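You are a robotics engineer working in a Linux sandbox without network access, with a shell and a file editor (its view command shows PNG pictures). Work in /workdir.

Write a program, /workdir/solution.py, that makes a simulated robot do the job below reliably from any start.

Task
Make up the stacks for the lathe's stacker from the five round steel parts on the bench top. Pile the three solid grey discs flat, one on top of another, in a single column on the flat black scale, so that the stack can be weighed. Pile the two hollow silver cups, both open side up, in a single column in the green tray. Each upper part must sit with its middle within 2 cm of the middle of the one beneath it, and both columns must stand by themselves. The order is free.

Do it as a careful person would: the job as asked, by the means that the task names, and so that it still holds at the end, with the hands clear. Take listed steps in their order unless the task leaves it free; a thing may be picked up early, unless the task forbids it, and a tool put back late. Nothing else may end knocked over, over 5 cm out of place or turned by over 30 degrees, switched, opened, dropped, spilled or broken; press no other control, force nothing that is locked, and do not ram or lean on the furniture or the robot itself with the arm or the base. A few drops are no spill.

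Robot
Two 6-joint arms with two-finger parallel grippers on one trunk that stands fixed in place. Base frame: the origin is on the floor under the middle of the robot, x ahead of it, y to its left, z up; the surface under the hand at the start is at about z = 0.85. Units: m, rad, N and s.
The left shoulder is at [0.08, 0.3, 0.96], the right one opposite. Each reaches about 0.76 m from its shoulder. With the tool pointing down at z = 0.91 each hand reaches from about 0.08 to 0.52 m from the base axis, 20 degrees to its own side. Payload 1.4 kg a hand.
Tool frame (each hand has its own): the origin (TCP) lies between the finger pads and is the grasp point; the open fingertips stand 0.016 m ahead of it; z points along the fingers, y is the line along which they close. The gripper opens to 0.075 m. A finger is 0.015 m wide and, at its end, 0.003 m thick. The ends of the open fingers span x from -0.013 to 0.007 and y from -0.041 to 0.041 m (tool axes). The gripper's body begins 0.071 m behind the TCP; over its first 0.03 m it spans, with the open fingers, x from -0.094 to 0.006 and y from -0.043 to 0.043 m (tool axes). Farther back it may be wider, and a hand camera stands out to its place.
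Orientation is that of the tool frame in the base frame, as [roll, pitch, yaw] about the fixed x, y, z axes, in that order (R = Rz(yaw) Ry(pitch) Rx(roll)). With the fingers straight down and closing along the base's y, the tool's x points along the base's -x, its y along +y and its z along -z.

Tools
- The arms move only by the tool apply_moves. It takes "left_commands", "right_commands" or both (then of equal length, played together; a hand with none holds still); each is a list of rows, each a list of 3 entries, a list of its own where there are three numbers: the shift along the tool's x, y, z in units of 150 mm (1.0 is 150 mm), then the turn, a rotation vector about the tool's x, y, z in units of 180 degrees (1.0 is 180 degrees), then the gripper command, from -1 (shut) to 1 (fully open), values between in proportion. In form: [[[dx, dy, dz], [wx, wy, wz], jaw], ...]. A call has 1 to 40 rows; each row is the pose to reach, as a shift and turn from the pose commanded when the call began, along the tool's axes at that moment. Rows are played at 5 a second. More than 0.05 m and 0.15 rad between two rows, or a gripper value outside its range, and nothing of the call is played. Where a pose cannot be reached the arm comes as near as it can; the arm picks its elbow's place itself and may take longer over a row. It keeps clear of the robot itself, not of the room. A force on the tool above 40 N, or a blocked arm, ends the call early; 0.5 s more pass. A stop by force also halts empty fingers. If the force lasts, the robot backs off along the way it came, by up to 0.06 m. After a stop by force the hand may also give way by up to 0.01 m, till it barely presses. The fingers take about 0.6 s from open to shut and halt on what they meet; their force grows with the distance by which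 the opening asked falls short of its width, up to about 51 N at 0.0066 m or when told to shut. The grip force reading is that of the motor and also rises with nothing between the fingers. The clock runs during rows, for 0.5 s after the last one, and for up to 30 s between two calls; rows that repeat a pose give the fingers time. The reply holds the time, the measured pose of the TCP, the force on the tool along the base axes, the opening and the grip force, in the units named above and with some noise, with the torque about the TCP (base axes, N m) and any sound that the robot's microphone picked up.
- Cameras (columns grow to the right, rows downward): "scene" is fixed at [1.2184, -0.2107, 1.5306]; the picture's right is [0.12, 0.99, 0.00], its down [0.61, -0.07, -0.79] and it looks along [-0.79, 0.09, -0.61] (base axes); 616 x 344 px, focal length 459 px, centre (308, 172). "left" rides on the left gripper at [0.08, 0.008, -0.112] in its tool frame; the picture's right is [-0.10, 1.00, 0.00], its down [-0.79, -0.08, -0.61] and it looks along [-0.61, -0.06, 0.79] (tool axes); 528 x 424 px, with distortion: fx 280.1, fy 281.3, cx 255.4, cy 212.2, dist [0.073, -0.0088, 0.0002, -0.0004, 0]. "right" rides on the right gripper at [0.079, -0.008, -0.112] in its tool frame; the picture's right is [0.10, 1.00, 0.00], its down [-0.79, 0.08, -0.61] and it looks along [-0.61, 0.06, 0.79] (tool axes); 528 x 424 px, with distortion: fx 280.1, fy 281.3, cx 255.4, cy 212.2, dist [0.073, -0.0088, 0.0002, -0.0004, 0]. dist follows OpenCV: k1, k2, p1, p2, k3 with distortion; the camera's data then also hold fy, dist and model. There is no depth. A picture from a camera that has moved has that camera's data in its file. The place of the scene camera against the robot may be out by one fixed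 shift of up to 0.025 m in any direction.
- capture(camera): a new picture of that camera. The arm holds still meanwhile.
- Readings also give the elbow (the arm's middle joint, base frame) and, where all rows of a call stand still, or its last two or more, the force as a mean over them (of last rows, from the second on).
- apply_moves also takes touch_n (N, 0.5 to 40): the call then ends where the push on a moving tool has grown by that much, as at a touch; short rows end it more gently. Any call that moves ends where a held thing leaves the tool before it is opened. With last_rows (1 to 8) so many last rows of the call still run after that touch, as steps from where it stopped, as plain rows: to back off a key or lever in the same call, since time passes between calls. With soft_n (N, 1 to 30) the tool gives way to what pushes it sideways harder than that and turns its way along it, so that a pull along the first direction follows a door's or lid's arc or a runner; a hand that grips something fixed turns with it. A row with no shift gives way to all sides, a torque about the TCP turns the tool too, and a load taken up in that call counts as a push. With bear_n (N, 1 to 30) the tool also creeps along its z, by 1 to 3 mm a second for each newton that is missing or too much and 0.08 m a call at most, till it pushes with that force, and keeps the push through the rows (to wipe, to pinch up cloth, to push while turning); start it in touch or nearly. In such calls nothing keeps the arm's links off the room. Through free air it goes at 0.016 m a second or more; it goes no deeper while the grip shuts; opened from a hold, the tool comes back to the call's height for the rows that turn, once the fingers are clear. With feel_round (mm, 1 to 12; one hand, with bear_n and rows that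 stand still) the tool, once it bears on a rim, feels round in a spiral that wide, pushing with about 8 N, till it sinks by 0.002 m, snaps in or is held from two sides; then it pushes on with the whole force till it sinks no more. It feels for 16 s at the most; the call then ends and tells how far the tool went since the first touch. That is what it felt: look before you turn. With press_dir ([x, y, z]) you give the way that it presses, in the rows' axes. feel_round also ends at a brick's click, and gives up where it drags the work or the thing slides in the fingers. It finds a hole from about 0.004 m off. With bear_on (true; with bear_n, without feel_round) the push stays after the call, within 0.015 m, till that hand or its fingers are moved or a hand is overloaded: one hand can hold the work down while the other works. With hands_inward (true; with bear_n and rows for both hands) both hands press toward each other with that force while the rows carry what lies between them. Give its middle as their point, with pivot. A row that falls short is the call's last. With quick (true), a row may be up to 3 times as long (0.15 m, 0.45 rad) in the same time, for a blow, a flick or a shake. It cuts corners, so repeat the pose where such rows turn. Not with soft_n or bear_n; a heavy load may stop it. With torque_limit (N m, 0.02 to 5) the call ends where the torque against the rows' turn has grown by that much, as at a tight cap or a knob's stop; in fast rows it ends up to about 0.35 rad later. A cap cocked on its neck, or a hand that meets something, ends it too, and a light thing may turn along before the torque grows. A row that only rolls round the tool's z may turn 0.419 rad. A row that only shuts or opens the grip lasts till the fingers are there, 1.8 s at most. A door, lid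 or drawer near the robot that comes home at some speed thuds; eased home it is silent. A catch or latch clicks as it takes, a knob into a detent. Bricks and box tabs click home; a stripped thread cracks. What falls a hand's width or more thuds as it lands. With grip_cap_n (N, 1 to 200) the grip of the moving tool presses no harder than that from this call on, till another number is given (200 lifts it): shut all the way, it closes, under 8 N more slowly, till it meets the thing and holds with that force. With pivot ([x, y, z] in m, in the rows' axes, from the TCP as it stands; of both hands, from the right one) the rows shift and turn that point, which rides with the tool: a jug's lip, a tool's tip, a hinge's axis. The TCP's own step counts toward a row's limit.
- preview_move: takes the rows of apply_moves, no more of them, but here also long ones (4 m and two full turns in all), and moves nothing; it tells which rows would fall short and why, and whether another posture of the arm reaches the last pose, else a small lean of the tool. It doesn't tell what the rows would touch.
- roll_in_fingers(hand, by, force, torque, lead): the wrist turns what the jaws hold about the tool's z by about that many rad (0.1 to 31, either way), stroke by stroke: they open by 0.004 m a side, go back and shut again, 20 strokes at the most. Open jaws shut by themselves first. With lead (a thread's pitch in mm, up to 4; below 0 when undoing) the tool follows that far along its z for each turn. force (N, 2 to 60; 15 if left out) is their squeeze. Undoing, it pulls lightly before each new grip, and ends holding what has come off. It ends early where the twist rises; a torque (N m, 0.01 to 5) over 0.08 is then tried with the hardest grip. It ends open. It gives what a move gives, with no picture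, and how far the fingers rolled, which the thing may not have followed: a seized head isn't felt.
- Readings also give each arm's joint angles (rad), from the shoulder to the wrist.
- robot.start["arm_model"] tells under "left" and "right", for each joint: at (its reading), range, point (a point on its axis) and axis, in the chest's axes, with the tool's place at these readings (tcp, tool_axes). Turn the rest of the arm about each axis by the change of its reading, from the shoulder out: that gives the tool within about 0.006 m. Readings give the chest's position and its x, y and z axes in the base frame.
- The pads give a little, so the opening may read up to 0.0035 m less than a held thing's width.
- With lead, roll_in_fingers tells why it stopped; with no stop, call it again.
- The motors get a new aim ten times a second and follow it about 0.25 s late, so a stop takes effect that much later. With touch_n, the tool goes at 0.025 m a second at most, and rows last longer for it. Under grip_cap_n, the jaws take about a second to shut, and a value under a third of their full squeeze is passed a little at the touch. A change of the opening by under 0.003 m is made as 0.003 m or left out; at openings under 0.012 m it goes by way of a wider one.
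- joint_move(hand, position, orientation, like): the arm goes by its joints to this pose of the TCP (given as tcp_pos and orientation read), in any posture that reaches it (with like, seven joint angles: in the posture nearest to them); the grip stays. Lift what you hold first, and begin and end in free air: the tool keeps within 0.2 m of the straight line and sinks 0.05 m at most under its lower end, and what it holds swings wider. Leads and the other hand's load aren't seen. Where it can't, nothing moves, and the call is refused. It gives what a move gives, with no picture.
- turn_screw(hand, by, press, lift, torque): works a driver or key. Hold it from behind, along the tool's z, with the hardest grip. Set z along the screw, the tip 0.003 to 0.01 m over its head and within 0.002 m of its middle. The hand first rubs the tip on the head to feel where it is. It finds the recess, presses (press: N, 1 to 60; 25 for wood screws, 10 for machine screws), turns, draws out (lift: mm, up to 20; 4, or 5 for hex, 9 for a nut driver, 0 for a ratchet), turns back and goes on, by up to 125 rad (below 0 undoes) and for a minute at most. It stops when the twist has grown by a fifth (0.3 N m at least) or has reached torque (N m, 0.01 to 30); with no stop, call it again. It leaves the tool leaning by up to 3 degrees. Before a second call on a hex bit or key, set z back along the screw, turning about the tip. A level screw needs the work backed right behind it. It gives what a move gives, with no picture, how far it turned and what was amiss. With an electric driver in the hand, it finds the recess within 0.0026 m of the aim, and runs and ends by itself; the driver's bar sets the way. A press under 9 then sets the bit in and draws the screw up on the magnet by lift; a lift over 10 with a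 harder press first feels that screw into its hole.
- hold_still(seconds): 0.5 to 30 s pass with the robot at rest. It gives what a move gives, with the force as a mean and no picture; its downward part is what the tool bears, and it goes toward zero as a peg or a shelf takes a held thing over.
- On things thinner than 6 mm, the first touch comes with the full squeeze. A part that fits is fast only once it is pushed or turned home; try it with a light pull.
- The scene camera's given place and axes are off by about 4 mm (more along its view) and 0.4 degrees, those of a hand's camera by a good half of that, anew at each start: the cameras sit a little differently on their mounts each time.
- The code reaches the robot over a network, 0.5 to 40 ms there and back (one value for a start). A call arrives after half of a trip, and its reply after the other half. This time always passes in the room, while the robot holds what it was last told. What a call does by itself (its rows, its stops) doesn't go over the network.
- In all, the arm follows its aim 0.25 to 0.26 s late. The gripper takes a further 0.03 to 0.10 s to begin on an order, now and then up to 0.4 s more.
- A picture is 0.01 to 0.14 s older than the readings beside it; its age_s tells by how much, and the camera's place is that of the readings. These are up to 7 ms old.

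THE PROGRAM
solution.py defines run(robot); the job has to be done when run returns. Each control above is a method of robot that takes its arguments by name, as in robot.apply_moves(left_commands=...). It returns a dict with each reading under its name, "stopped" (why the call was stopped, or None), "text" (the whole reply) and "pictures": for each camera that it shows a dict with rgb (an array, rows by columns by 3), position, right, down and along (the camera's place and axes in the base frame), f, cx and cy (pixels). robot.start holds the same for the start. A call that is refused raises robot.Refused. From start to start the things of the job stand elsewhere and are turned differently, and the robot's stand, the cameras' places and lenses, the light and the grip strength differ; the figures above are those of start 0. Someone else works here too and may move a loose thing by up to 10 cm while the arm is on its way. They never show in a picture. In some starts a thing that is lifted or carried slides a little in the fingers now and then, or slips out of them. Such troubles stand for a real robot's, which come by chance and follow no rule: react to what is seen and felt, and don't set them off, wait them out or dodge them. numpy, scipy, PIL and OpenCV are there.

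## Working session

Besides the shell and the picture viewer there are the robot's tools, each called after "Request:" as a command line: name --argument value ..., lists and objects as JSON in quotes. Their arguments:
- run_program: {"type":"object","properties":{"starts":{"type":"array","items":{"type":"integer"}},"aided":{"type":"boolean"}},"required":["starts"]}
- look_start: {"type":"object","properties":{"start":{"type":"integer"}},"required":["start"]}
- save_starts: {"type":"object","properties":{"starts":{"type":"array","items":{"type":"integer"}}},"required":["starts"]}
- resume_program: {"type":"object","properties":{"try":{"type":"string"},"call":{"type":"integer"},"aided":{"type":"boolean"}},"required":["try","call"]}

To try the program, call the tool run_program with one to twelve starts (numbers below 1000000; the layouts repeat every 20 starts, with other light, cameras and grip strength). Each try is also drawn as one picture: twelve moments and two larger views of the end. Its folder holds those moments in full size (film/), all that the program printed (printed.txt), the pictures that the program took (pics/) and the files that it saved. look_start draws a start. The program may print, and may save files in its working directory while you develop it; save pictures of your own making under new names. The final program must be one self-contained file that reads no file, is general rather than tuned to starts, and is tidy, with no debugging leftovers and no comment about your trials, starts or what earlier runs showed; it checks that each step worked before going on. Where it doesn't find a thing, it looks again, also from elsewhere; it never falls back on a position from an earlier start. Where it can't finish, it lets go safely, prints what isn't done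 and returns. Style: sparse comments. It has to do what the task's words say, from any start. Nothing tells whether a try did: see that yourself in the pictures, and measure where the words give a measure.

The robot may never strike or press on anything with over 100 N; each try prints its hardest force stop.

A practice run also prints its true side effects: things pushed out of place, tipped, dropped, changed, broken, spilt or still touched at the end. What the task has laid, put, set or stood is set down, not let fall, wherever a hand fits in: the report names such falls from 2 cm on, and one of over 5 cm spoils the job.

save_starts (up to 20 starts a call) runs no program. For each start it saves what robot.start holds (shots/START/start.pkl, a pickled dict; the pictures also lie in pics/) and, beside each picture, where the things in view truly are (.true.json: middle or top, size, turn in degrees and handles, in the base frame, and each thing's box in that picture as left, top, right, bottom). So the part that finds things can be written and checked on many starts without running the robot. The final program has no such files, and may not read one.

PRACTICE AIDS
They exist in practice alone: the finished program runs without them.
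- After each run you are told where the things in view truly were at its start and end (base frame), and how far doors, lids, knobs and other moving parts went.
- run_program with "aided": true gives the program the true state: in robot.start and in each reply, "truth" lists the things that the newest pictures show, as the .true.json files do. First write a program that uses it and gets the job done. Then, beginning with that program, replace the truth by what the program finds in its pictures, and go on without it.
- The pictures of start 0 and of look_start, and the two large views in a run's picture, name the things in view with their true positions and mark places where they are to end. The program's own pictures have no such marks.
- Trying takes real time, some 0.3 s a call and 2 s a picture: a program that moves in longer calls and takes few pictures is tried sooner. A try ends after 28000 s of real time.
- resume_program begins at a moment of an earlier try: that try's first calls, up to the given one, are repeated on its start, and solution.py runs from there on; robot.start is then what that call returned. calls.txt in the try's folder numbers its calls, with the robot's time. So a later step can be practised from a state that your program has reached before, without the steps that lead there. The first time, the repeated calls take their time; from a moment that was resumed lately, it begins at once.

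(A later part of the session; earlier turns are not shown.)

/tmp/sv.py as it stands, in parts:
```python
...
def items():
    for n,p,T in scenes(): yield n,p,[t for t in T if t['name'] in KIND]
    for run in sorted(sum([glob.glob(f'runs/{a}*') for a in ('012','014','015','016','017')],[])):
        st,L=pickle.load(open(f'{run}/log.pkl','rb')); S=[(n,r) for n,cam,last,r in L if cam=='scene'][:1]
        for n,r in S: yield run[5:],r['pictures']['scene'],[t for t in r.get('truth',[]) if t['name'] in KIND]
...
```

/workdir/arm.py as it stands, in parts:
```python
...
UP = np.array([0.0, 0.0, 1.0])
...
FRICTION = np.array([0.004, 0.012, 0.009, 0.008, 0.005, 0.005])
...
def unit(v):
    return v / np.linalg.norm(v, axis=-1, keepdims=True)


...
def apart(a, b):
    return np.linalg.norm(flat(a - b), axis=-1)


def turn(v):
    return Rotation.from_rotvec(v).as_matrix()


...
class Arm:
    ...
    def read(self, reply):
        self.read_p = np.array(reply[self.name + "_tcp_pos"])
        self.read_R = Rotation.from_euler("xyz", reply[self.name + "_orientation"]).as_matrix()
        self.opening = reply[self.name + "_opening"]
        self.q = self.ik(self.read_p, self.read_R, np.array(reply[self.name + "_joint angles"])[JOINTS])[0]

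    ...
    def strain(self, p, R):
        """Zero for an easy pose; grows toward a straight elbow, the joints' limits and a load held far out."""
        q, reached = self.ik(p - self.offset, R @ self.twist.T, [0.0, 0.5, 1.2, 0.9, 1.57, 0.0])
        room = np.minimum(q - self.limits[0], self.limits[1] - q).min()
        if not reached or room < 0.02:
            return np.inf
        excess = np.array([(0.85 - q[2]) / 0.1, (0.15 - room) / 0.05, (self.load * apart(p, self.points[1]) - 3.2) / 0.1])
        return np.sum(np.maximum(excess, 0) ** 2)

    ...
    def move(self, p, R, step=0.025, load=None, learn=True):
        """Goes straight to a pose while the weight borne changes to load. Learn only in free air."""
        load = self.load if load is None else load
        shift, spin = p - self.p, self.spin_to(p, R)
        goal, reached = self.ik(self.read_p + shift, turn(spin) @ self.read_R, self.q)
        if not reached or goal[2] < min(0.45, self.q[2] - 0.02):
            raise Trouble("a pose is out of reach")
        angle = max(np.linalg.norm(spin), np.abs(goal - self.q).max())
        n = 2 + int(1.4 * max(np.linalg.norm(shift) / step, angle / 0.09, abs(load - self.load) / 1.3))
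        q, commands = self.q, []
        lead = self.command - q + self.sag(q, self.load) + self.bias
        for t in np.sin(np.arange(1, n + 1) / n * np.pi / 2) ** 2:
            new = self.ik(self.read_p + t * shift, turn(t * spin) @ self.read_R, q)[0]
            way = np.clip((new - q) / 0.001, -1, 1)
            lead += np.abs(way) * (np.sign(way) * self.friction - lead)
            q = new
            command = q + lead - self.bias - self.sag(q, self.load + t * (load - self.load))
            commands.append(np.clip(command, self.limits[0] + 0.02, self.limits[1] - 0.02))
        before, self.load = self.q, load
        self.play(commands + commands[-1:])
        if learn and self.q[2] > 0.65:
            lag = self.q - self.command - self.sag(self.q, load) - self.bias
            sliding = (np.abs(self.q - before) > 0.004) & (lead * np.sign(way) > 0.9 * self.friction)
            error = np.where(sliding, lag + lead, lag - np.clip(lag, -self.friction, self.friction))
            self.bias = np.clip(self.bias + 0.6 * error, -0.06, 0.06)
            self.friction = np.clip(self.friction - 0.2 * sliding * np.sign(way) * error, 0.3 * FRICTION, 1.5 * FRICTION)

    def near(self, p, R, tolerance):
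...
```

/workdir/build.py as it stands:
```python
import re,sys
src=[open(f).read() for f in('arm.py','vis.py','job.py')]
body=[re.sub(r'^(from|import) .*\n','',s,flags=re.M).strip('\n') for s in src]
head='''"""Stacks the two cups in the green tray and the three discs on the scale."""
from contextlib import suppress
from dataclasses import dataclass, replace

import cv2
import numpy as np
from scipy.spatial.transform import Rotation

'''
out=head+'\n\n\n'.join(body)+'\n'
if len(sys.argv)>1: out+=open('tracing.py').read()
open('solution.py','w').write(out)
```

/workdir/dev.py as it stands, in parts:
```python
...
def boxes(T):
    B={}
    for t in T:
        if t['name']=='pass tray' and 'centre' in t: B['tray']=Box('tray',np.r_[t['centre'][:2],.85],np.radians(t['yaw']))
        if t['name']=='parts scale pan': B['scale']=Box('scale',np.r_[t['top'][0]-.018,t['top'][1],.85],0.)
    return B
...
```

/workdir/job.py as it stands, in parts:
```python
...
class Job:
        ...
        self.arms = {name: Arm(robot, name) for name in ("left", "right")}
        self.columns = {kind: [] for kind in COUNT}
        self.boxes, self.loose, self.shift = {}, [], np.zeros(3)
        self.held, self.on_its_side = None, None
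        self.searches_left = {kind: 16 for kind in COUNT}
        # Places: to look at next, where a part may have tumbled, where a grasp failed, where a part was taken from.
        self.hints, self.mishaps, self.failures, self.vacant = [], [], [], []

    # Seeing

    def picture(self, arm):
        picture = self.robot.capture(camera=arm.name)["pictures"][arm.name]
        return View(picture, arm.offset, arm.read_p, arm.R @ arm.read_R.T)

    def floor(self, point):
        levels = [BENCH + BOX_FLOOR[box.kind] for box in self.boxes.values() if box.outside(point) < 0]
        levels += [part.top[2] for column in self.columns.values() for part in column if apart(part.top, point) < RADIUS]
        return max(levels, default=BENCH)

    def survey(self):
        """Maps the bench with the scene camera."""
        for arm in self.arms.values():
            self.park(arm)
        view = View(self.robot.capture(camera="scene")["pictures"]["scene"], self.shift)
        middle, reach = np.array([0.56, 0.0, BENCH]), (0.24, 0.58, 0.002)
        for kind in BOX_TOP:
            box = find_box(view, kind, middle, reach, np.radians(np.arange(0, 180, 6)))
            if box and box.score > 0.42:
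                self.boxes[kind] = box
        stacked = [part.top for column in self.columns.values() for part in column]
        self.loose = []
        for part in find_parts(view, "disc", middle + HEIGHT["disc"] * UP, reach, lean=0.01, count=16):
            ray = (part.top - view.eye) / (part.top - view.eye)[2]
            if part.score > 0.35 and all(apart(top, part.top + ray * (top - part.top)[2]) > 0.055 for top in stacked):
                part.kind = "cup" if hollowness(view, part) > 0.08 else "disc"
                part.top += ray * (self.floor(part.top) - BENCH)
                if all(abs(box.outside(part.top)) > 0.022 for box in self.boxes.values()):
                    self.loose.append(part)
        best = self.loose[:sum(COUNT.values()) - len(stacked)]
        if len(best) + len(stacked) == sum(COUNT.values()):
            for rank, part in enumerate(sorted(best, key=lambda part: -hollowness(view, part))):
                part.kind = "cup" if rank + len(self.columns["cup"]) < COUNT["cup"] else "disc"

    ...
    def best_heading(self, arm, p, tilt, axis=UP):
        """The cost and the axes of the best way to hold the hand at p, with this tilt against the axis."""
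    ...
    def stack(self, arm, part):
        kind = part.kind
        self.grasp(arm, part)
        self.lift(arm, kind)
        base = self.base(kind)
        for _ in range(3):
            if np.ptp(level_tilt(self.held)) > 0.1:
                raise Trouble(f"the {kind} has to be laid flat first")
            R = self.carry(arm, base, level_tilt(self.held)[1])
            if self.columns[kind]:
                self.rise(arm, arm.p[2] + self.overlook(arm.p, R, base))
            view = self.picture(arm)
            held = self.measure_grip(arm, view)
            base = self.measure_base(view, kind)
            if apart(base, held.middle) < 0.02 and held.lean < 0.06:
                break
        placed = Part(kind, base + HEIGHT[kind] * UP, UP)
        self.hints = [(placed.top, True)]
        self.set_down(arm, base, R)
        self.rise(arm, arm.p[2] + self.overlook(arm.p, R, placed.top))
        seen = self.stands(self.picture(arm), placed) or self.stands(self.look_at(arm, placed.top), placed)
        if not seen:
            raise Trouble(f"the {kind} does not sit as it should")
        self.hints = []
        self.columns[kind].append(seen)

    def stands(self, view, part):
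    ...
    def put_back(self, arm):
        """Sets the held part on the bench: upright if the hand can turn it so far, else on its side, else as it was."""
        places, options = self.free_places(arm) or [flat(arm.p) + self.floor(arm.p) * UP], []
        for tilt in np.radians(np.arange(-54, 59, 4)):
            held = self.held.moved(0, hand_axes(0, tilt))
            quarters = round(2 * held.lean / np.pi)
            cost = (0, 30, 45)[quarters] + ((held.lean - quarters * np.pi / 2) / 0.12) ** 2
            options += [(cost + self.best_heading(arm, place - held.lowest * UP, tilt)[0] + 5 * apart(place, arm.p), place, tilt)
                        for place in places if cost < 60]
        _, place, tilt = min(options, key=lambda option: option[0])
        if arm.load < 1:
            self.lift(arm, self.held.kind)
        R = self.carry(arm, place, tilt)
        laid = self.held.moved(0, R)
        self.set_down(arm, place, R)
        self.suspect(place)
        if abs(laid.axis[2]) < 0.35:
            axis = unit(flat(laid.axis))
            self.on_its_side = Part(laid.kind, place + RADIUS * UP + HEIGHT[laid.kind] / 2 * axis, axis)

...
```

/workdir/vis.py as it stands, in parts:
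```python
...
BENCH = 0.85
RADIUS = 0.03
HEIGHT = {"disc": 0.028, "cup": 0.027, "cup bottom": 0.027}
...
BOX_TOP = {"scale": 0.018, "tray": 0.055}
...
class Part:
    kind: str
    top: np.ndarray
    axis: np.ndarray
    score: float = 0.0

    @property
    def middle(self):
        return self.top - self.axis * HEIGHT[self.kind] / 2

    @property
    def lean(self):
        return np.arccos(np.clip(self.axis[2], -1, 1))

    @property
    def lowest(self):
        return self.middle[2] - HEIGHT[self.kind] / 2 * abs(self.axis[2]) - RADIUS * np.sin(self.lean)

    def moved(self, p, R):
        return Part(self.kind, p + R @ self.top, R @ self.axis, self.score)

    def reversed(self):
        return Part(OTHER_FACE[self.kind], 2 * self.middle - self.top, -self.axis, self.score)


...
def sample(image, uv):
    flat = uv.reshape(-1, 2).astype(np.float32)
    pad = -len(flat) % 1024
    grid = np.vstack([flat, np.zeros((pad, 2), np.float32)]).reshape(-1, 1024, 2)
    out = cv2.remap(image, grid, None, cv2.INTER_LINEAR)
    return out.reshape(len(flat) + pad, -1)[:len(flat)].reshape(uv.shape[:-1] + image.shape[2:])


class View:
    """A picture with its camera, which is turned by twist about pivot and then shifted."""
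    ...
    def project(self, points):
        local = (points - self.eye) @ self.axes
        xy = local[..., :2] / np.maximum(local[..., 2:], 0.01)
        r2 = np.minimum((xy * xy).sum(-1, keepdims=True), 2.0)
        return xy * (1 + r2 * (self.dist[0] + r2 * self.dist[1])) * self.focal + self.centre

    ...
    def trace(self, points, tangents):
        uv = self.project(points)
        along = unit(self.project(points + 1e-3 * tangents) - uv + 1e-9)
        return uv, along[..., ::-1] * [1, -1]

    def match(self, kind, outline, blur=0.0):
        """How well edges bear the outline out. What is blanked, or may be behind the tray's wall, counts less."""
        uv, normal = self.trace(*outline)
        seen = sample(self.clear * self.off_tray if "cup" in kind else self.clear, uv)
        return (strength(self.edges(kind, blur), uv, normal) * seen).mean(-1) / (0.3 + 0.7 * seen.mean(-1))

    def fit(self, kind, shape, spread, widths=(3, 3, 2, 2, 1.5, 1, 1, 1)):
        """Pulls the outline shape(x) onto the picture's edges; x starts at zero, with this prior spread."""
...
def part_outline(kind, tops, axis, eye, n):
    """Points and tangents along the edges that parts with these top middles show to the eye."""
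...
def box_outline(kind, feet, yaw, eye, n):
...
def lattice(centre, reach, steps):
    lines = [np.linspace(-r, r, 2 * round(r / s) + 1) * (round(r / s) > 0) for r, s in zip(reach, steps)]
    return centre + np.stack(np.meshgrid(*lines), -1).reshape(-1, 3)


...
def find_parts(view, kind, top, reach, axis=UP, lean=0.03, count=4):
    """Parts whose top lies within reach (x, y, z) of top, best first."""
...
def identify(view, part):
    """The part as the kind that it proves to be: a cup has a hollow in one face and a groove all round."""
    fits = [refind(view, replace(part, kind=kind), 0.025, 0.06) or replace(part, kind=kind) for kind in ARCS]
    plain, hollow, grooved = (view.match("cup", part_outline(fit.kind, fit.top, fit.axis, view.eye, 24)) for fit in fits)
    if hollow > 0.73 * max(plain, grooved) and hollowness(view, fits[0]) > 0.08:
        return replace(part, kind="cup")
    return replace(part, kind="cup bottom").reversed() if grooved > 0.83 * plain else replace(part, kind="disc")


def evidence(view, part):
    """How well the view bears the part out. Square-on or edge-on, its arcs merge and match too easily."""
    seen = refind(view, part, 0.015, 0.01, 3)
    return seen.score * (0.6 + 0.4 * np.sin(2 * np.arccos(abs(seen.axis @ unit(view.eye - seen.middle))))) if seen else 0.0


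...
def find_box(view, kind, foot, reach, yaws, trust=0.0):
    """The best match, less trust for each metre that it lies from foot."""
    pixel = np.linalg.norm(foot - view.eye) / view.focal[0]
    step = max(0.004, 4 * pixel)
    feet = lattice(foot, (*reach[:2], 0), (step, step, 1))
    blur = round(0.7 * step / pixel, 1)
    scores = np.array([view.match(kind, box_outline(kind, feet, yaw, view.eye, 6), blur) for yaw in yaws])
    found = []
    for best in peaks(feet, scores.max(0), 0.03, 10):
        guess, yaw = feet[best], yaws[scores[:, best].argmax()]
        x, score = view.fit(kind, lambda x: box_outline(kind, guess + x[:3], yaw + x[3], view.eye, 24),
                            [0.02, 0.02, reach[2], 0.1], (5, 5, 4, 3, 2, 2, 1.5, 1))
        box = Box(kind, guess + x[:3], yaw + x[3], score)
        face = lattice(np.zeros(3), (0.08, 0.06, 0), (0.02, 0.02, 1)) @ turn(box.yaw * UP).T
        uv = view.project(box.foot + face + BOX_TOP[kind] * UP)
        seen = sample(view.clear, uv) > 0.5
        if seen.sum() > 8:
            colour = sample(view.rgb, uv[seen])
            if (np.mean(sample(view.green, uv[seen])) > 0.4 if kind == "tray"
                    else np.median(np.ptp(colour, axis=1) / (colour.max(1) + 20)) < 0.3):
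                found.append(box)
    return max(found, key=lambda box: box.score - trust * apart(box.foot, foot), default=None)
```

```bash
cd /workdir; grep -n "SURE_MATCH" /tmp/job_016.py job.py; sed -n '/def loose_near/,/def find_container/p' /tmp/job_016.py; for f in runs/01[2-7]*/trace.txt; do grep -A4 "^ survey" $f | grep "near" | grep -E "cup .* s0\.(3|4[01])" | sed "s|^|$f|" | cut -c1-150; done
```

```text
/tmp/job_016.py:9:SURE_MATCH = {"cup": 0.42, "disc": 0.5}
/tmp/job_016.py:135:                 if part.score > SURE_MATCH[kind] and self.is_loose(view, part)]
job.py:8:SURE_MATCH = {"cup": 0.42, "disc": 0.5}
job.py:128:        parts = self.wanted(arm, kind, point, [(view, part) for part in matches if part.score > SURE_MATCH[kind]])
    def loose_near(self, arm, kind, point):
        view = self.look_at(arm, point)
        parts = [part for part in find_parts(view, kind, point, (0.11, 0.11, 0.03), lean=0.06, count=10)
                 if part.score > SURE_MATCH[kind] and self.is_loose(view, part)]
        if parts:
            return self.calibrate(arm, view, min(parts, key=lambda part: apart(part.top, point)))
        return self.fallen_near(arm, view, kind, point)

    def places_to_look(self, arm, kind):
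        while self.hints:
            yield self.hints.pop()
        self.survey()
        likely = [part for part in self.loose if part.kind == kind][:COUNT[kind] - len(self.columns[kind])]
        yield from sorted((part.top for part in likely), key=lambda top: apart(top, arm.points[0]))
        yield from reversed(self.mishaps)
        yield from [part.top for part in self.loose if not any(part is other for other in likely)]
        yield from (np.array([x, y, BENCH + HEIGHT[kind]]) for x, y in SWEEP[kind])

    def find_loose(self, arm, kind):
        for point in filter(arm.covers, self.places_to_look(arm, kind)):
            part = self.loose_near(arm, kind, point)
            if part and apart(part.top, point) > 0.05:
                part = self.loose_near(arm, kind, part.top)
            if part:
                return part
        return None

    def find_container(self, arm, kind):
runs/012_start29/trace.txt  near [0.63, -0.059, 0.877]: cup [0.628, -0.054, 0.877] tilt 0 s0.40
```

```bash
cd /workdir; python - <<'E'
import glob,re,numpy as np
S={'cup':[],'disc':[]}
for f in sorted(glob.glob('runs/0*/trace.txt')):
    if int(f[5:8])<12: continue
    prev=''; st=0; first=True
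    for l in open(f):
        if l.startswith('STACKED'): st+=1
        if l.startswith(' survey'):
            prev='s'; n=len(re.findall(r"\('(cup|disc)'",l))
            if n>5-st: print(f[5:16],st,l[:230].strip())
        m=re.match(r'  near .*: (cup|disc|None)(?:.* s([\d.]+))?',l)
        if m and prev=='s':
            if m[1]!='None': S[m[1]].append(float(m[2]))
            prev=''
for k,v in S.items(): print(k,len(v),np.round(np.percentile(v,[0,2,5,10,25,50,90]),2))
E
```

```text
012_start24 0 survey [('disc', [0.56, 0.47], 0.75), ('disc', [0.47, 0.41], 0.71), ('disc', [0.58, 0.34], 0.64), ('cup', [0.59, -0.05], 0.57), ('cup', [0.44, -0.03], 0.55), ('disc', [0.28, -0.53], 0.39)] [('scale', [0.468, 0.213], 0.87), ('tray
012_start24 1 survey [('disc', [0.57, 0.49], 0.74), ('disc', [0.48, 0.44], 0.71), ('disc', [0.59, 0.36], 0.64), ('cup', [0.6, -0.03], 0.57), ('disc', [0.29, -0.51], 0.39)] [('scale', [0.479, 0.235], 0.87), ('tray', [0.439, -0.302], 0.59)]
012_start24 2 survey [('disc', [0.57, 0.49], 0.75), ('disc', [0.48, 0.43], 0.71), ('disc', [0.59, 0.36], 0.64), ('disc', [0.29, -0.51], 0.41)] [('scale', [0.477, 0.23], 0.88), ('tray', [0.437, -0.308], 0.58)]
012_start24 3 survey [('disc', [0.58, 0.47], 0.76), ('cup', [0.59, 0.37], 0.59), ('disc', [0.29, 0.62], 0.43), ('disc', [0.39, -0.43], 0.39)] [('scale', [0.486, 0.215], 0.88), ('tray', [0.446, -0.322], 0.58)]
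012_start24 4 survey [('disc', [0.6, 0.35], 0.64), ('disc', [0.3, -0.51], 0.4)] [('scale', [0.482, 0.225], 0.78), ('tray', [0.443, -0.314], 0.58)]
012_start24 4 survey [('disc', [0.28, 0.62], 0.4), ('disc', [0.29, -0.51], 0.38)] [('scale', [0.477, 0.221], 0.71), ('tray', [0.437, -0.315], 0.58)]
012_start24 4 survey [('disc', [0.29, -0.52], 0.42), ('disc', [0.28, 0.62], 0.41)] [('scale', [0.477, 0.221], 0.71), ('tray', [0.437, -0.315], 0.58)]
012_start24 4 survey [('disc', [0.6, 0.33], 0.65), ('cup', [0.58, 0.38], 0.59), ('disc', [0.29, -0.51], 0.38)] [('scale', [0.476, 0.222], 0.87), ('tray', [0.437, -0.316], 0.58)]
012_start24 5 survey [('disc', [0.59, 0.38], 0.66), ('disc', [0.39, -0.4], 0.38)] [('scale', [0.476, 0.248], 0.78), ('tray', [0.437, -0.29], 0.6)]
012_start29 0 survey [('disc', [0.57, 0.28], 0.7), ('disc', [0.53, 0.4], 0.69), ('disc', [0.44, 0.28], 0.69), ('cup', [0.65, -0.04], 0.65), ('cup', [0.5, -0.11], 0.59), ('disc', [0.53, 0.18], 0.49)] [('scale', [0.558, 0.136], 0.84), ('tray', [
012_start29 1 survey [('disc', [0.55, 0.26], 0.7), ('disc', [0.51, 0.38], 0.69), ('disc', [0.42, 0.26], 0.69), ('cup', [0.63, -0.06], 0.65), ('disc', [0.51, 0.16], 0.49)] [('scale', [0.539, 0.116], 0.84), ('tray', [0.597, -0.417], 0.64)]
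012_start29 2 survey [('disc', [0.55, 0.27], 0.71), ('disc', [0.51, 0.38], 0.7), ('disc', [0.42, 0.27], 0.69), ('disc', [0.51, 0.16], 0.51)] [('scale', [0.537, 0.12], 0.84), ('tray', [0.595, -0.413], 0.64)]
012_start29 4 survey [('disc', [0.54, 0.28], 0.71), ('disc', [0.5, 0.18], 0.55)] [('scale', [0.532, 0.136], 0.82), ('tray', [0.589, -0.397], 0.64)]
012_start33 3 survey [('disc', [0.62, 0.42], 0.68), ('disc', [0.53, 0.34], 0.68), ('disc', [0.49, -0.32], 0.38)] [('scale', [0.526, 0.165], 0.78), ('tray', [0.552, -0.335], 0.57)]
012_start33 4 survey [('disc', [0.62, 0.43], 0.68), ('disc', [0.49, -0.31], 0.39)] [('scale', [0.524, 0.17], 0.79), ('tray', [0.55, -0.329], 0.57)]
016_start23 4 survey [('disc', [0.49, -0.42], 0.64), ('cup', [0.37, -0.46], 0.37)] [('scale', [0.53, 0.113], 0.67), ('tray', [0.485, -0.422], 0.63)]
016_start31 1 survey [('disc', [0.57, 0.28], 0.7), ('disc', [0.45, 0.36], 0.67), ('disc', [0.67, 0.28], 0.54), ('cup', [0.48, -0.27], 0.49), ('cup', [0.52, -0.17], 0.45)] [('scale', [0.534, 0.116], 0.71), ('tray', [0.484, -0.274], 0.65)]
016_start31 2 survey [('disc', [0.57, 0.28], 0.7), ('disc', [0.45, 0.36], 0.67), ('disc', [0.67, 0.28], 0.54), ('cup', [0.53, -0.17], 0.45)] [('scale', [0.54, 0.12], 0.71), ('tray', [0.489, -0.27], 0.65)]
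016_start31 2 survey [('disc', [0.57, 0.28], 0.7), ('disc', [0.45, 0.36], 0.67), ('cup', [0.57, -0.09], 0.64), ('disc', [0.67, 0.28], 0.53), ('cup', [0.53, -0.17], 0.45)] [('scale', [0.54, 0.12], 0.71), ('tray', [0.495, -0.273], 0.65)]
016_start31 3 survey [('disc', [0.57, 0.28], 0.7), ('disc', [0.45, 0.35], 0.67), ('disc', [0.67, 0.28], 0.54), ('cup', [0.53, -0.18], 0.43)] [('scale', [0.538, 0.114], 0.71), ('tray', [0.494, -0.288], 0.65)]
016_start31 3 survey [('disc', [0.57, 0.28], 0.7), ('disc', [0.45, 0.35], 0.67), ('disc', [0.67, 0.28], 0.54), ('cup', [0.53, -0.18], 0.43)] [('scale', [0.538, 0.114], 0.71), ('tray', [0.494, -0.288], 0.65)]
016_start31 4 survey [('disc', [0.57, 0.28], 0.7), ('disc', [0.67, 0.28], 0.54), ('cup', [0.53, -0.17], 0.44)] [('scale', [0.536, 0.117], 0.71), ('tray', [0.491, -0.285], 0.65)]
016_start31 5 survey [('disc', [0.66, 0.29], 0.54), ('cup', [0.52, -0.16], 0.43)] [('scale', [0.531, 0.128], 0.7), ('tray', [0.486, -0.274], 0.65)]
016_start31 6 survey [('cup', [0.52, -0.16], 0.44)] [('scale', [0.527, 0.126], 0.6), ('tray', [0.482, -0.276], 0.65)]
016_start31 6 survey [('cup', [0.52, -0.16], 0.43)] [('scale', [0.526, 0.127], 0.59), ('tray', [0.482, -0.276], 0.65)]
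016_start31 6 survey [('cup', [0.42, -0.04], 0.63), ('cup', [0.52, -0.16], 0.42)] [('scale', [0.526, 0.126], 0.6), ('tray', [0.483, -0.277], 0.65)]
016_start31 7 survey [('cup', [0.53, -0.17], 0.42)] [('scale', [0.54, 0.12], 0.6), ('tray', [0.496, -0.284], 0.65)]
016_start31 7 survey [('cup', [0.53, -0.17], 0.42)] [('scale', [0.54, 0.12], 0.6), ('tray', [0.496, -0.284], 0.65)]
016_start31 7 survey [('cup', [0.53, -0.17], 0.42)] [('scale', [0.54, 0.12], 0.59), ('tray', [0.496, -0.283], 0.65)]
016_start31 7 survey [('cup', [0.43, -0.04], 0.64), ('cup', [0.53, -0.17], 0.43)] [('scale', [0.54, 0.12], 0.59), ('tray', [0.496, -0.285], 0.65)]
016_start31 8 survey [('cup', [0.54, -0.17], 0.43)] [('scale', [0.541, 0.12], 0.59), ('tray', [0.497, -0.286], 0.65)]
016_start31 8 survey [('cup', [0.43, -0.04], 0.64), ('cup', [0.54, -0.17], 0.43)] [('scale', [0.541, 0.12], 0.59), ('tray', [0.497, -0.286], 0.65)]
016_start31 8 survey [('cup', [0.43, -0.04], 0.63), ('cup', [0.54, -0.17], 0.43)] [('scale', [0.541, 0.12], 0.59), ('tray', [0.497, -0.286], 0.64)]
016_start31 9 survey [('cup', [0.54, -0.17], 0.43)] [('scale', [0.541, 0.12], 0.59), ('tray', [0.497, -0.286], 0.65)]
016_start31 9 survey [('cup', [0.44, -0.04], 0.59), ('disc', [0.54, -0.17], 0.43)] [('scale', [0.541, 0.12], 0.6), ('tray', [0.499, -0.285], 0.65)]
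016_start31 9 survey [('cup', [0.43, -0.04], 0.56), ('cup', [0.53, -0.18], 0.45)] [('scale', [0.535, 0.116], 0.59), ('tray', [0.493, -0.29], 0.64)]
016_start31 10 survey [('cup', [0.54, -0.17], 0.44)] [('scale', [0.54, 0.122], 0.59), ('tray', [0.498, -0.284], 0.64)]
016_start31 10 survey [('cup', [0.43, -0.03], 0.62), ('cup', [0.54, -0.17], 0.45)] [('scale', [0.54, 0.122], 0.59), ('tray', [0.498, -0.285], 0.64)]
016_start31 11 survey [('cup', [0.54, -0.18], 0.44)] [('scale', [0.541, 0.12], 0.6), ('tray', [0.499, -0.287], 0.64)]
016_start31 11 survey [('cup', [0.43, -0.04], 0.63), ('cup', [0.54, -0.18], 0.45)] [('scale', [0.541, 0.12], 0.59), ('tray', [0.499, -0.287], 0.65)]
016_start33 3 survey [('disc', [0.52, -0.18], 0.74), ('cup', [0.42, 0.41], 0.69), ('cup', [0.5, -0.01], 0.52)] [('scale', [0.526, 0.171], 0.7), ('tray', [0.568, -0.34], 0.59)]
016_start33 4 survey [('cup', [0.41, 0.41], 0.7), ('cup', [0.49, -0.01], 0.52)] [('scale', [0.523, 0.172], 0.63), ('tray', [0.565, -0.34], 0.59)]
016_start33 4 survey [('disc', [0.41, 0.41], 0.69), ('cup', [0.49, -0.01], 0.52)] [('scale', [0.523, 0.172], 0.63), ('tray', [0.565, -0.34], 0.59)]
016_start33 5 survey [('disc', [0.42, 0.4], 0.69)] [('scale', [0.525, 0.166], 0.63), ('tray', [0.568, -0.345], 0.58)]
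016_start33 5 survey [('disc', [0.42, 0.4], 0.7), ('cup', [0.49, -0.02], 0.53)] [('scale', [0.525, 0.166], 0.63), ('tray', [0.584, -0.353], 0.59)]
016_start33 6 survey [('cup', [0.49, -0.02], 0.5)] [('scale', [0.519, 0.173], 0.61), ('tray', [0.578, -0.345], 0.59)]
016_start37 4 survey [('cup', [0.6, -0.3], 0.79), ('cup', [0.57, -0.2], 0.63), ('cup', [0.61, 0.13], 0.41)] [('scale', [0.546, 0.131], 0.72), ('tray', [0.629, -0.224], 0.63)]
016_start37 4 survey [('disc', [0.6, -0.3], 0.79), ('cup', [0.57, -0.2], 0.63), ('cup', [0.61, 0.13], 0.42)] [('scale', [0.546, 0.131], 0.71), ('tray', [0.629, -0.224], 0.63)]
016_start37 4 survey [('disc', [0.48, -0.18], 0.79), ('cup', [0.47, -0.09], 0.72)] [('scale', [0.523, 0.116], 0.71), ('tray', [0.495, -0.104], 0.68)]
016_start37 4 survey [('disc', [0.49, -0.18], 0.79), ('cup', [0.45, -0.11], 0.71)] [('scale', [0.525, 0.115], 0.71), ('tray', [0.498, -0.104], 0.7)]
016_start37 4 survey [('disc', [0.54, -0.17], 0.78), ('cup', [0.64, 0.13], 0.42)] [('scale', [0.578, 0.128], 0.71), ('tray', [0.554, -0.091], 0.71)]
016_start37 4 survey [('disc', [0.58, -0.17], 0.8), ('cup', [0.64, 0.13], 0.42)] [('scale', [0.578, 0.129], 0.7), ('tray', [0.594, -0.092], 0.73)]
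016_start37 4 survey [('disc', [0.58, -0.17], 0.8), ('cup', [0.64, 0.13], 0.42)] [('scale', [0.578, 0.129], 0.7), ('tray', [0.594, -0.092], 0.72)]
017_start44 2 survey [('disc', [0.57, 0.47], 0.68), ('disc', [0.48, 0.42], 0.64), ('disc', [0.59, 0.34], 0.54), ('disc', [0.42, 0.57], 0.38)] [('scale', [0.475, 0.217], 0.58), ('tray', [0.445, -0.308], 0.56)]
017_start44 3 survey [('disc', [0.58, 0.47], 0.68), ('disc', [0.6, 0.34], 0.53), ('disc', [0.43, 0.57], 0.38)] [('scale', [0.458, -0.361], 0.57), ('tray', [0.453, -0.309], 0.56)]
017_start44 4 survey [('disc', [0.57, 0.48], 0.69), ('disc', [0.43, 0.58], 0.39)] [('scale', [0.454, -0.353], 0.58), ('tray', [0.447, -0.3], 0.56)]
017_start44 5 survey [('disc', [0.43, 0.58], 0.36)] [('scale', [0.454, -0.349], 0.61), ('tray', [0.446, -0.296], 0.56)]
cup 121 [0.33 0.35 0.37 0.41 0.45 0.48 0.58]
disc 135 [0.43 0.47 0.51 0.53 0.59 0.66 0.74]
```

```bash
cd /workdir; ls shots | wc -l; python - <<'E'
def sub(f,a,b):
    s=open(f).read(); assert s.count(a)==1,(f,a,s.count(a)); open(f,'w').write(s.replace(a,b))
sub('vis.py','''            colour = sample(view.rgb, uv[seen])
            if (np.mean(sample(view.green, uv[seen])) > 0.4 if kind == "tray"
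                    else np.median(np.ptp(colour, axis=1) / (colour.max(1) + 20)) < 0.3):
                found.append(box)''','''            colour, green = sample(view.rgb, uv[seen]), sample(view.green, uv[seen]).mean()
            drab = np.median(np.ptp(colour, axis=1) / (colour.max(1) + 20)) < 0.3
            if green > 0.4 if kind == "tray" else drab and green < 0.2:
                found.append(box)''')
E
cat > /tmp/bx.py <<'E'
import sys; sys.path.insert(0,'/workdir')
import pickle,glob,json,numpy as np,vis,dev
from vis import *
import builtins
cands=[]
def spy(found,key=None,default=None):
    if key is None: return builtins.max(found)
    cands[:]=sorted(found,key=key,reverse=True); return builtins.max(found,key=key,default=default)
def mx(*a,**k):
    return spy(a[0],**k) if 'default' in k else builtins.max(*a,**k)
vis.max=mx
def test(name,pic,true):
    v=View(pic); out=[]
    for kind in BOX_TOP:
        b=find_box(v,kind,np.array([.56,0,BENCH]),(.24,.58,.002),np.radians(np.arange(0,180,6)))
        t=true.get(kind)
        good=[c.score for c in cands if t is None or apart(c.foot,t)<.045]; bad=[c.score for c in cands if t is not None and apart(c.foot,t)>=.06]
        g=sample(v.green,v.project(lattice(t+.018*UP,(.06,.06,0),(.02,.02,1)))).mean() if t is not None else -1
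        out.append((round(max(good,default=0),2),round(max(bad,default=0),2),round(float(g),2)))
    flag=any(o[0]-o[1]<.15 or o[0]<.5 for o in out) or out[0][2]>.1
    if flag: print(name,out,flush=True)
    return out
R=[]
for d in sorted(glob.glob('shots/*')):
    st=pickle.load(open(d+'/start.pkl','rb')); T=json.load(open(d+'/pics/000_scene.true.json'))['things']
    R.append(test(d,st['pictures']['scene'],{k:b.foot for k,b in dev.boxes(T).items()}))
st,L=pickle.load(open('runs/017_start44/log.pkl','rb'))
for n,c,last,r in L:
    if c=='scene': test(f'44#{n}',r['pictures']['scene'],{'scale':np.array([.475,.217,BENCH]),'tray':np.array([.445,-.308,BENCH])})
R=np.array(R); print(len(R),R.min(0),R.max(0))
E
timeout 560 python /tmp/bx.py
```

```text
19
shots/11 [(0.54, 0.48, 0.0), (0.69, 0.23, 1.0)]
shots/13 [(0.56, 0.44, 0.0), (0.59, 0.2, 1.0)]
44#9 [(0.59, 0.49, 0.0), (0.37, 0, 0.56)]
44#54 [(0.59, 0.48, 0.0), (0.37, 0, 0.51)]
44#82 [(0.58, 0.47, 0.0), (0.38, 0, 0.46)]
44#107 [(0.57, 0.49, 0.0), (0.38, 0, 0.46)]
44#133 [(0.54, 0.48, 0.0), (0.38, 0, 0.45)]
44#159 [(0.51, 0.48, 0.0), (0.37, 0, 0.46)]
19 [[0.54 0.   0.  ]
 [0.53 0.   0.73]] [[0.8  0.54 0.01]
 [0.75 0.34 1.  ]]
```

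```bash
cd /workdir; grep "survey\|box \|base " runs/017_start44/trace.txt | cut -c1-300; cat > /tmp/bx2.py <<'E'
import sys; sys.path.insert(0,'/workdir')
import pickle,glob,json,numpy as np,vis,dev
from vis import *
import builtins
cands=[]
def mx(*a,**k):
    if 'default' in k: cands[:]=sorted(a[0],key=k['key'],reverse=True)
    return builtins.max(*a,**k)
vis.max=mx
st,L=pickle.load(open('runs/017_start44/log.pkl','rb'))
pics=[[r['pictures']['scene'] for n,c,_,r in L if c=='scene'][0]]+[pickle.load(open(f'shots/{s}/start.pkl','rb'))['pictures']['scene'] for s in (11,13)]
ims=[]
for pic in pics:
    v=View(pic); im=np.ascontiguousarray(pic['rgb'][...,::-1])
    for kind in BOX_TOP:
        find_box(v,kind,np.array([.56,0,BENCH]),(.24,.58,.002),np.radians(np.arange(0,180,6)))
        for c in cands[:3]:
            face=lattice(np.zeros(3),(0.08,0.06,0),(0.02,0.02,1))@turn(c.yaw*UP).T
            col=sample(v.rgb,v.project(c.foot+face+BOX_TOP[kind]*UP)).mean(1)
            print(kind,np.round(c.foot,3),round(c.score,2),np.percentile(col,[20,50,80]).round(), np.median(v.rgb[200:300]).round())
            for u in v.project(box_outline(kind,c.foot,c.yaw,v.eye,12)[0]): cv2.circle(im,tuple(u.round().astype(int)),1,(0,0,255) if kind=='scale' else (255,0,0),-1)
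    ims.append(im); print()
cv2.imwrite('v/t.png',np.vstack(ims))
E
python /tmp/bx2.py
```

```text
 survey [('disc', [0.56, 0.48], 0.68), ('disc', [0.47, 0.42], 0.64), ('disc', [0.58, 0.35], 0.52), ('cup', [0.58, -0.04], 0.48), ('disc', [0.42, 0.58], 0.37)] [('scale', [0.468, 0.222], 0.59)]
   box tray None
   box tray None
   box tray None
   box tray ([0.437, -0.303, 0.851], 0.56)
   box tray ([0.445, -0.308, 0.849], 0.44)
   base [0.445, -0.308, 0.854] shift [0.007, -0.005, 0.0]
 survey [('disc', [0.57, 0.47], 0.68), ('disc', [0.48, 0.42], 0.64), ('disc', [0.59, 0.34], 0.54)] [('scale', [0.453, -0.362], 0.6), ('tray', [0.445, -0.308], 0.56)]
   base [0.444, -0.311, 0.873] shift [0.007, -0.005, 0.0]
 survey [('disc', [0.57, 0.47], 0.68), ('disc', [0.48, 0.42], 0.64), ('disc', [0.59, 0.34], 0.54), ('disc', [0.42, 0.57], 0.38)] [('scale', [0.475, 0.217], 0.58), ('tray', [0.445, -0.308], 0.56)]
   box scale ([0.483, 0.216, 0.849], 0.56)
   base [0.483, 0.216, 0.868] shift [0.016, -0.006, 0.0]
 survey [('disc', [0.58, 0.47], 0.68), ('disc', [0.6, 0.34], 0.53), ('disc', [0.43, 0.57], 0.38)] [('scale', [0.458, -0.361], 0.57), ('tray', [0.453, -0.309], 0.56)]
   base [0.482, 0.215, 0.897] shift [0.009, 0.002, 0.0]
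 survey [('disc', [0.57, 0.48], 0.69), ('disc', [0.43, 0.58], 0.39)] [('scale', [0.454, -0.353], 0.58), ('tray', [0.447, -0.3], 0.56)]
   base [0.478, 0.215, 0.926] shift [0.009, 0.007, 0.0]
 survey [('disc', [0.43, 0.58], 0.36)] [('scale', [0.454, -0.349], 0.61), ('tray', [0.446, -0.296], 0.56)]
scale [0.468 0.222 0.849] 0.59 [65. 70. 97.] 86.0
scale [ 0.706 -0.556  0.849] 0.49 [171. 218. 226.] 86.0
scale [ 0.423 -0.544  0.85 ] 0.48 [201. 205. 211.] 86.0
tray [ 0.424 -0.293  0.85 ] 0.37 [ 69. 122. 143.] 86.0
tray [ 0.423 -0.291  0.85 ] 0.37 [ 70. 123. 143.] 86.0
tray [ 0.423 -0.29   0.85 ] 0.36 [ 70. 123. 143.] 86.0

scale [0.524 0.14  0.85 ] 0.54 [51. 57. 79.] 121.0
scale [0.523 0.14  0.85 ] 0.54 [51. 57. 79.] 121.0
scale [ 0.507 -0.039  0.85 ] 0.48 [140. 170. 179.] 121.0
tray [ 0.48  -0.276  0.848] 0.69 [ 45.  70. 110.] 121.0
tray [ 0.48  -0.276  0.848] 0.69 [ 44.  70. 109.] 121.0
tray [ 0.48  -0.276  0.848] 0.69 [ 44.  70. 109.] 121.0

scale [0.522 0.179 0.849] 0.56 [137. 205. 252.] 106.0
scale [0.494 0.18  0.85 ] 0.45 [102. 196. 247.] 106.0
scale [0.525 0.376 0.85 ] 0.44 [ 89. 119. 129.] 106.0
tray [ 0.545 -0.31   0.848] 0.59 [ 49.  90. 112.] 106.0
tray [ 0.546 -0.31   0.848] 0.59 [ 49.  89. 112.] 106.0
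tray [ 0.546 -0.31   0.849] 0.59 [ 49.  90. 112.] 106.0
```

View /workdir/v/t.png

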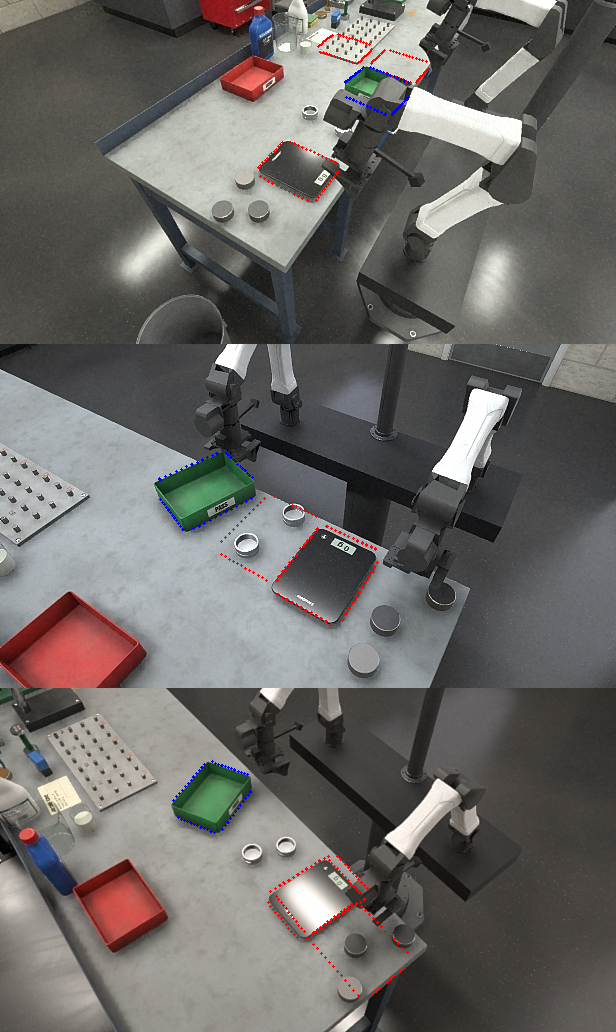

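```bash
cd /workdir; python - <<'E'
def sub(f,a,b):
    s=open(f).read(); assert s.count(a)==1,(f,a,s.count(a)); open(f,'w').write(s.replace(a,b))
sub('job.py','''        middle, reach = np.array([0.56, 0.0, BENCH]), (0.24, 0.58, 0.002)
        for kind in BOX_TOP:
            box = find_box(view, kind, middle, reach, np.radians(np.arange(0, 180, 6)))
            if box and box.score > 0.42:
                self.boxes[kind] = box
        stacked = [part.top for column in self.columns.values() for part in column]
        self.loose = []
        for part in find_parts(view, "disc", middle + HEIGHT["disc"] * UP, reach, lean=0.01, count=16):
''','''        self.map_boxes(view)
        self.map_parts(view)

    def map_boxes(self, view):
        for kind, side in (("scale", 0.2), ("tray", -0.2)):
            known = self.boxes.get(kind)
            foot, reach = (known.foot[:2], (0.15, 0.15)) if known else ((0.56, side), (0.24, 0.38))
            box = find_box(view, kind, np.r_[foot, BENCH], (*reach, 0.002), np.radians(np.arange(0, 180, 6)), trust=0.3)
            if box and box.score > 0.42:
                self.boxes[kind] = box

    def map_parts(self, view):
        stacked = [part.top for column in self.columns.values() for part in column]
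        middle = np.array([0.56, 0.0, BENCH + HEIGHT["disc"]])
        self.loose = []
        for part in find_parts(view, "disc", middle, (0.24, 0.58, 0.002), lean=0.01, count=16):
''')
E
cat > /tmp/bx3.py <<'E'
import sys; sys.path.insert(0,'/workdir')
import pickle,glob,json,numpy as np,dev
from job import *
class Rb: Refused=Exception
for d in sorted(glob.glob('shots/*')):
    rb=Rb(); rb.start=pickle.load(open(d+'/start.pkl','rb')); T=dev.boxes(json.load(open(d+'/pics/000_scene.true.json'))['things'])
    J=Job(rb); v=View(rb.start['pictures']['scene']); out=[]
    for i in range(2):
        J.map_boxes(v); out.append([(k[0],round(b.score,2),round(float(apart(b.foot,T[k].foot))*1000) if k in T else None) for k,b in J.boxes.items()])
    print(d,out)
for f in sorted(glob.glob('runs/0[12][37]_*/log.pkl')):
    rb=Rb(); rb.start,L=pickle.load(open(f,'rb')); J=Job(rb); out=[]
    for n,c,_,r in L:
        if c=='scene' and len(out)<6:
            J.map_boxes(View(r['pictures']['scene'])); b=J.boxes['scale']; t=J.boxes.get('tray'); out.append(f"{b.foot[0]:.2f},{b.foot[1]:.2f} {b.score:.2f}/{t.score if t else 0:.2f}")
    print(f[5:16],' | '.join(out),flush=True)
E
timeout 560 python /tmp/bx3.py
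```

```text
shots/0 [[('s', 0.73, 12), ('t', 0.75, 15)], [('s', 0.76, 13), ('t', 0.75, 16)]]
shots/10 [[('s', 0.77, 22), ('t', 0.62, 21)], [('s', 0.77, 22), ('t', 0.62, 20)]]
shots/11 [[('s', 0.54, 21), ('t', 0.69, 18)], [('s', 0.54, 21), ('t', 0.69, 18)]]
shots/12 [[('s', 0.67, 14), ('t', 0.66, 4)], [('s', 0.67, 14), ('t', 0.66, 4)]]
shots/13 [[('s', 0.56, 12), ('t', 0.59, 20)], [('s', 0.56, 12), ('t', 0.59, 20)]]
shots/14 [[('s', 0.74, 26), ('t', 0.71, 26)], [('s', 0.74, 26), ('t', 0.71, 26)]]
shots/15 [[('s', 0.57, 10), ('t', 0.74, 16)], [('s', 0.57, 10), ('t', 0.74, 16)]]
shots/16 [[('s', 0.74, 27), ('t', 0.71, 25)], [('s', 0.74, 27), ('t', 0.71, 25)]]
shots/17 [[('s', 0.66, 25), ('t', 0.73, 22)], [('s', 0.66, 25), ('t', 0.73, 23)]]
shots/18 [[('s', 0.75, 19), ('t', 0.65, 17)], [('s', 0.76, 20), ('t', 0.65, 17)]]
shots/19 [[('s', 0.77, 8), ('t', 0.7, 6)], [('s', 0.76, 10), ('t', 0.7, 6)]]
shots/2 [[('s', 0.68, 22), ('t', 0.74, 16)], [('s', 0.71, 21), ('t', 0.74, 16)]]
shots/3 [[('s', 0.71, 14), ('t', 0.71, 21)], [('s', 0.74, 15), ('t', 0.71, 21)]]
shots/4 [[('s', 0.79, 30), ('t', 0.53, 27)], [('s', 0.8, 30), ('t', 0.53, 27)]]
shots/5 [[('s', 0.8, 19), ('t', 0.74, 14)], [('s', 0.79, 19), ('t', 0.74, 14)]]
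shots/6 [[('s', 0.76, 27), ('t', 0.64, 20)], [('s', 0.76, 27), ('t', 0.64, 20)]]
shots/7 [[('s', 0.77, 13), ('t', 0.63, 16)], [('s', 0.78, 13), ('t', 0.63, 16)]]
shots/8 [[('s', 0.71, 23), ('t', 0.74, 26)], [('s', 0.71, 23), ('t', 0.74, 26)]]
shots/9 [[('s', 0.66, 21), ('t', 0.61, 18)], [('s', 0.66, 21), ('t', 0.61, 18)]]
017_start34 0.55,0.12 0.61/0.57 | 0.55,0.12 0.64/0.57 | 0.55,0.12 0.64/0.57 | 0.55,0.12 0.64/0.57 | 0.55,0.12 0.65/0.57 | 0.55,0.12 0.61/0.57
017_start35 0.50,0.06 0.76/0.62 | 0.50,0.06 0.76/0.62 | 0.48,0.06 0.77/0.62 | 0.48,0.06 0.79/0.62 | 0.50,0.06 0.77/0.62 | 0.48,0.06 0.78/0.62
017_start36 0.47,0.07 0.70/0.71 | 0.47,0.07 0.70/0.71 | 0.47,0.07 0.70/0.71 | 0.47,0.07 0.71/0.71 | 0.47,0.07 0.71/0.71 | 0.46,0.08 0.69/0.71
017_start39 0.50,0.06 0.81/0.76 | 0.50,0.06 0.81/0.76 | 0.50,0.06 0.82/0.76 | 0.50,0.06 0.82/0.76 | 0.50,0.06 0.82/0.76 | 0.50,0.06 0.82/0.76
017_start44 0.47,0.22 0.59/0.00 | 0.47,0.22 0.59/0.00 | 0.47,0.22 0.59/0.00 | 0.47,0.22 0.57/0.00 | 0.47,0.22 0.55/0.00 | 0.47,0.22 0.50/0.00
017_start46 0.54,0.08 0.84/0.68 | 0.54,0.08 0.84/0.67 | 0.54,0.08 0.84/0.67 | 0.54,0.08 0.85/0.68 | 0.54,0.08 0.84/0.67 | 0.54,0.08 0.84/0.67
017_start47 0.53,0.01 0.68/0.64 | 0.52,0.01 0.68/0.64 | 0.52,0.01 0.69/0.64 | 0.53,0.01 0.69/0.64 | 0.52,0.01 0.69/0.64 | 0.52,0.01 0.67/0.64
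017_start48 0.52,0.02 0.73/0.63 | 0.52,0.02 0.73/0.62 | 0.52,0.02 0.73/0.62 | 0.52,0.02 0.73/0.63 | 0.52,0.02 0.74/0.62 | 0.52,0.02 0.67/0.62
023_start39 0.50,0.06 0.82/0.76 | 0.50,0.06 0.82/0.76 | 0.50,0.06 0.82/0.76 | 0.50,0.06 0.83/0.76 | 0.50,0.06 0.82/0.76 | 0.50,0.06 0.82/0.76
023_start49 0.57,0.13 0.62/0.58 | 0.57,0.13 0.63/0.58 | 0.57,0.13 0.63/0.58 | 0.57,0.13 0.63/0.58 | 0.57,0.13 0.63/0.58 | 0.57,0.13 0.54/0.58
023_start50 0.55,0.01 0.72/0.69 | 0.55,0.01 0.71/0.69 | 0.55,0.01 0.72/0.69 | 0.55,0.01 0.72/0.69 | 0.55,0.01 0.70/0.69 | 0.54,0.01 0.61/0.69
```

```bash
cd /workdir; python - <<'E'
def sub(f,a,b):
    s=open(f).read(); assert s.count(a)==1,(f,a,s.count(a)); open(f,'w').write(s.replace(a,b))
sub('arm.py','''        excess = np.array([(0.85 - q[2]) / 0.1, (0.15 - room) / 0.05, (self.load * apart(p, self.points[1]) - 3.2) / 0.1])
''','''        moment = self.load * apart(p, self.points[1])
        excess = np.array([(0.85 - q[2]) / 0.1, (0.15 - room) / 0.05, (moment - 3.2) / 0.1])
''')
sub('arm.py','''            self.friction = np.clip(self.friction - 0.2 * sliding * np.sign(way) * error, 0.3 * FRICTION, 1.5 * FRICTION)
''','''            friction = self.friction - 0.2 * sliding * np.sign(way) * error
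            self.friction = np.clip(friction, 0.3 * FRICTION, 1.5 * FRICTION)
''')
sub('vis.py','''    plain, hollow, grooved = (view.match("cup", part_outline(fit.kind, fit.top, fit.axis, view.eye, 24)) for fit in fits)
''','''    outlines = [part_outline(fit.kind, fit.top, fit.axis, view.eye, 24) for fit in fits]
    plain, hollow, grooved = (view.match("cup", outline) for outline in outlines)
''')
sub('vis.py','''    return seen.score * (0.6 + 0.4 * np.sin(2 * np.arccos(abs(seen.axis @ unit(view.eye - seen.middle))))) if seen else 0.0
''','''    if not seen:
        return 0.0
    slant = np.arccos(min(abs(seen.axis @ unit(view.eye - seen.middle)), 1))
    return seen.score * (0.6 + 0.4 * np.sin(2 * slant))
''')
sub('vis.py','''    flat = uv.reshape(-1, 2).astype(np.float32)
    pad = -len(flat) % 1024
    grid = np.vstack([flat, np.zeros((pad, 2), np.float32)]).reshape(-1, 1024, 2)
    out = cv2.remap(image, grid, None, cv2.INTER_LINEAR)
    return out.reshape(len(flat) + pad, -1)[:len(flat)].reshape(uv.shape[:-1] + image.shape[2:])''','''    pixels = uv.reshape(-1, 2).astype(np.float32)
    pad = -len(pixels) % 1024
    grid = np.vstack([pixels, np.zeros((pad, 2), np.float32)]).reshape(-1, 1024, 2)
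    out = cv2.remap(image, grid, None, cv2.INTER_LINEAR)
    return out.reshape(len(pixels) + pad, -1)[:len(pixels)].reshape(uv.shape[:-1] + image.shape[2:])''')
sub('job.py','''        levels += [part.top[2] for column in self.columns.values() for part in column if apart(part.top, point) < RADIUS]
''','''        levels += [part.top[2] for part in self.stacked if apart(part.top, point) < RADIUS]
''')
sub('job.py','''    # Seeing
''','''    @property
    def stacked(self):
        return [part for column in self.columns.values() for part in column]

    # Seeing
''')
sub('job.py','''        stacked = [part.top for column in self.columns.values() for part in column]
''','''        stacked = [part.top for part in self.stacked]
''')
sub('job.py','''            options += [(cost + self.best_heading(arm, place - held.lowest * UP, tilt)[0] + 5 * apart(place, arm.p), place, tilt)
                        for place in places if cost < 60]
''','''            for place in places if cost < 60 else []:
                effort = self.best_heading(arm, place - held.lowest * UP, tilt)[0] + 5 * apart(place, arm.p)
                options.append((cost + effort, place, tilt))
''')
E
python build.py; awk 'length>120{print FILENAME": "FNR": "length}' solution.py; python - <<'E'
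import ast,re
s=open('/workdir/solution.py').read(); t=ast.parse(s)
names=[n.name for n in ast.walk(t) if isinstance(n,(ast.FunctionDef,ast.ClassDef))]+[x.id for n in t.body if isinstance(n,ast.Assign) for x in n.targets]
print([n for n in names if len(re.findall(r'\b'+n+r'\b',s))<2], len(s.splitlines()))
print(re.findall(r'open\(|pickle|truth',s))
import solution
E
grep -n "#" solution.py; cp arm.py /tmp/arm_024.py; cp vis.py /tmp/vis_024.py; cp job.py /tmp/job_024.py; cp solution.py /tmp/sol_024.py
```

```text
['run'] 1073
[]
215:# Edges of a part: radius, depth below its top, and the arc that shows (degrees from the side facing the eye).
420:        # Seen edge-on, an outline matches any straight edge.
528:# Outer edges of the open hand and its camera, in tool axes.
558:        # Places: to look at next, where a part may have tumbled, where a grasp failed, where a part was taken from.
565:    # Seeing
625:            # From afar, the distance is less sure than the height of the hand.
704:    # Planning
747:        # Far out, the hand would tilt so much that its camera met the tray's rim.
795:    # Acting
```

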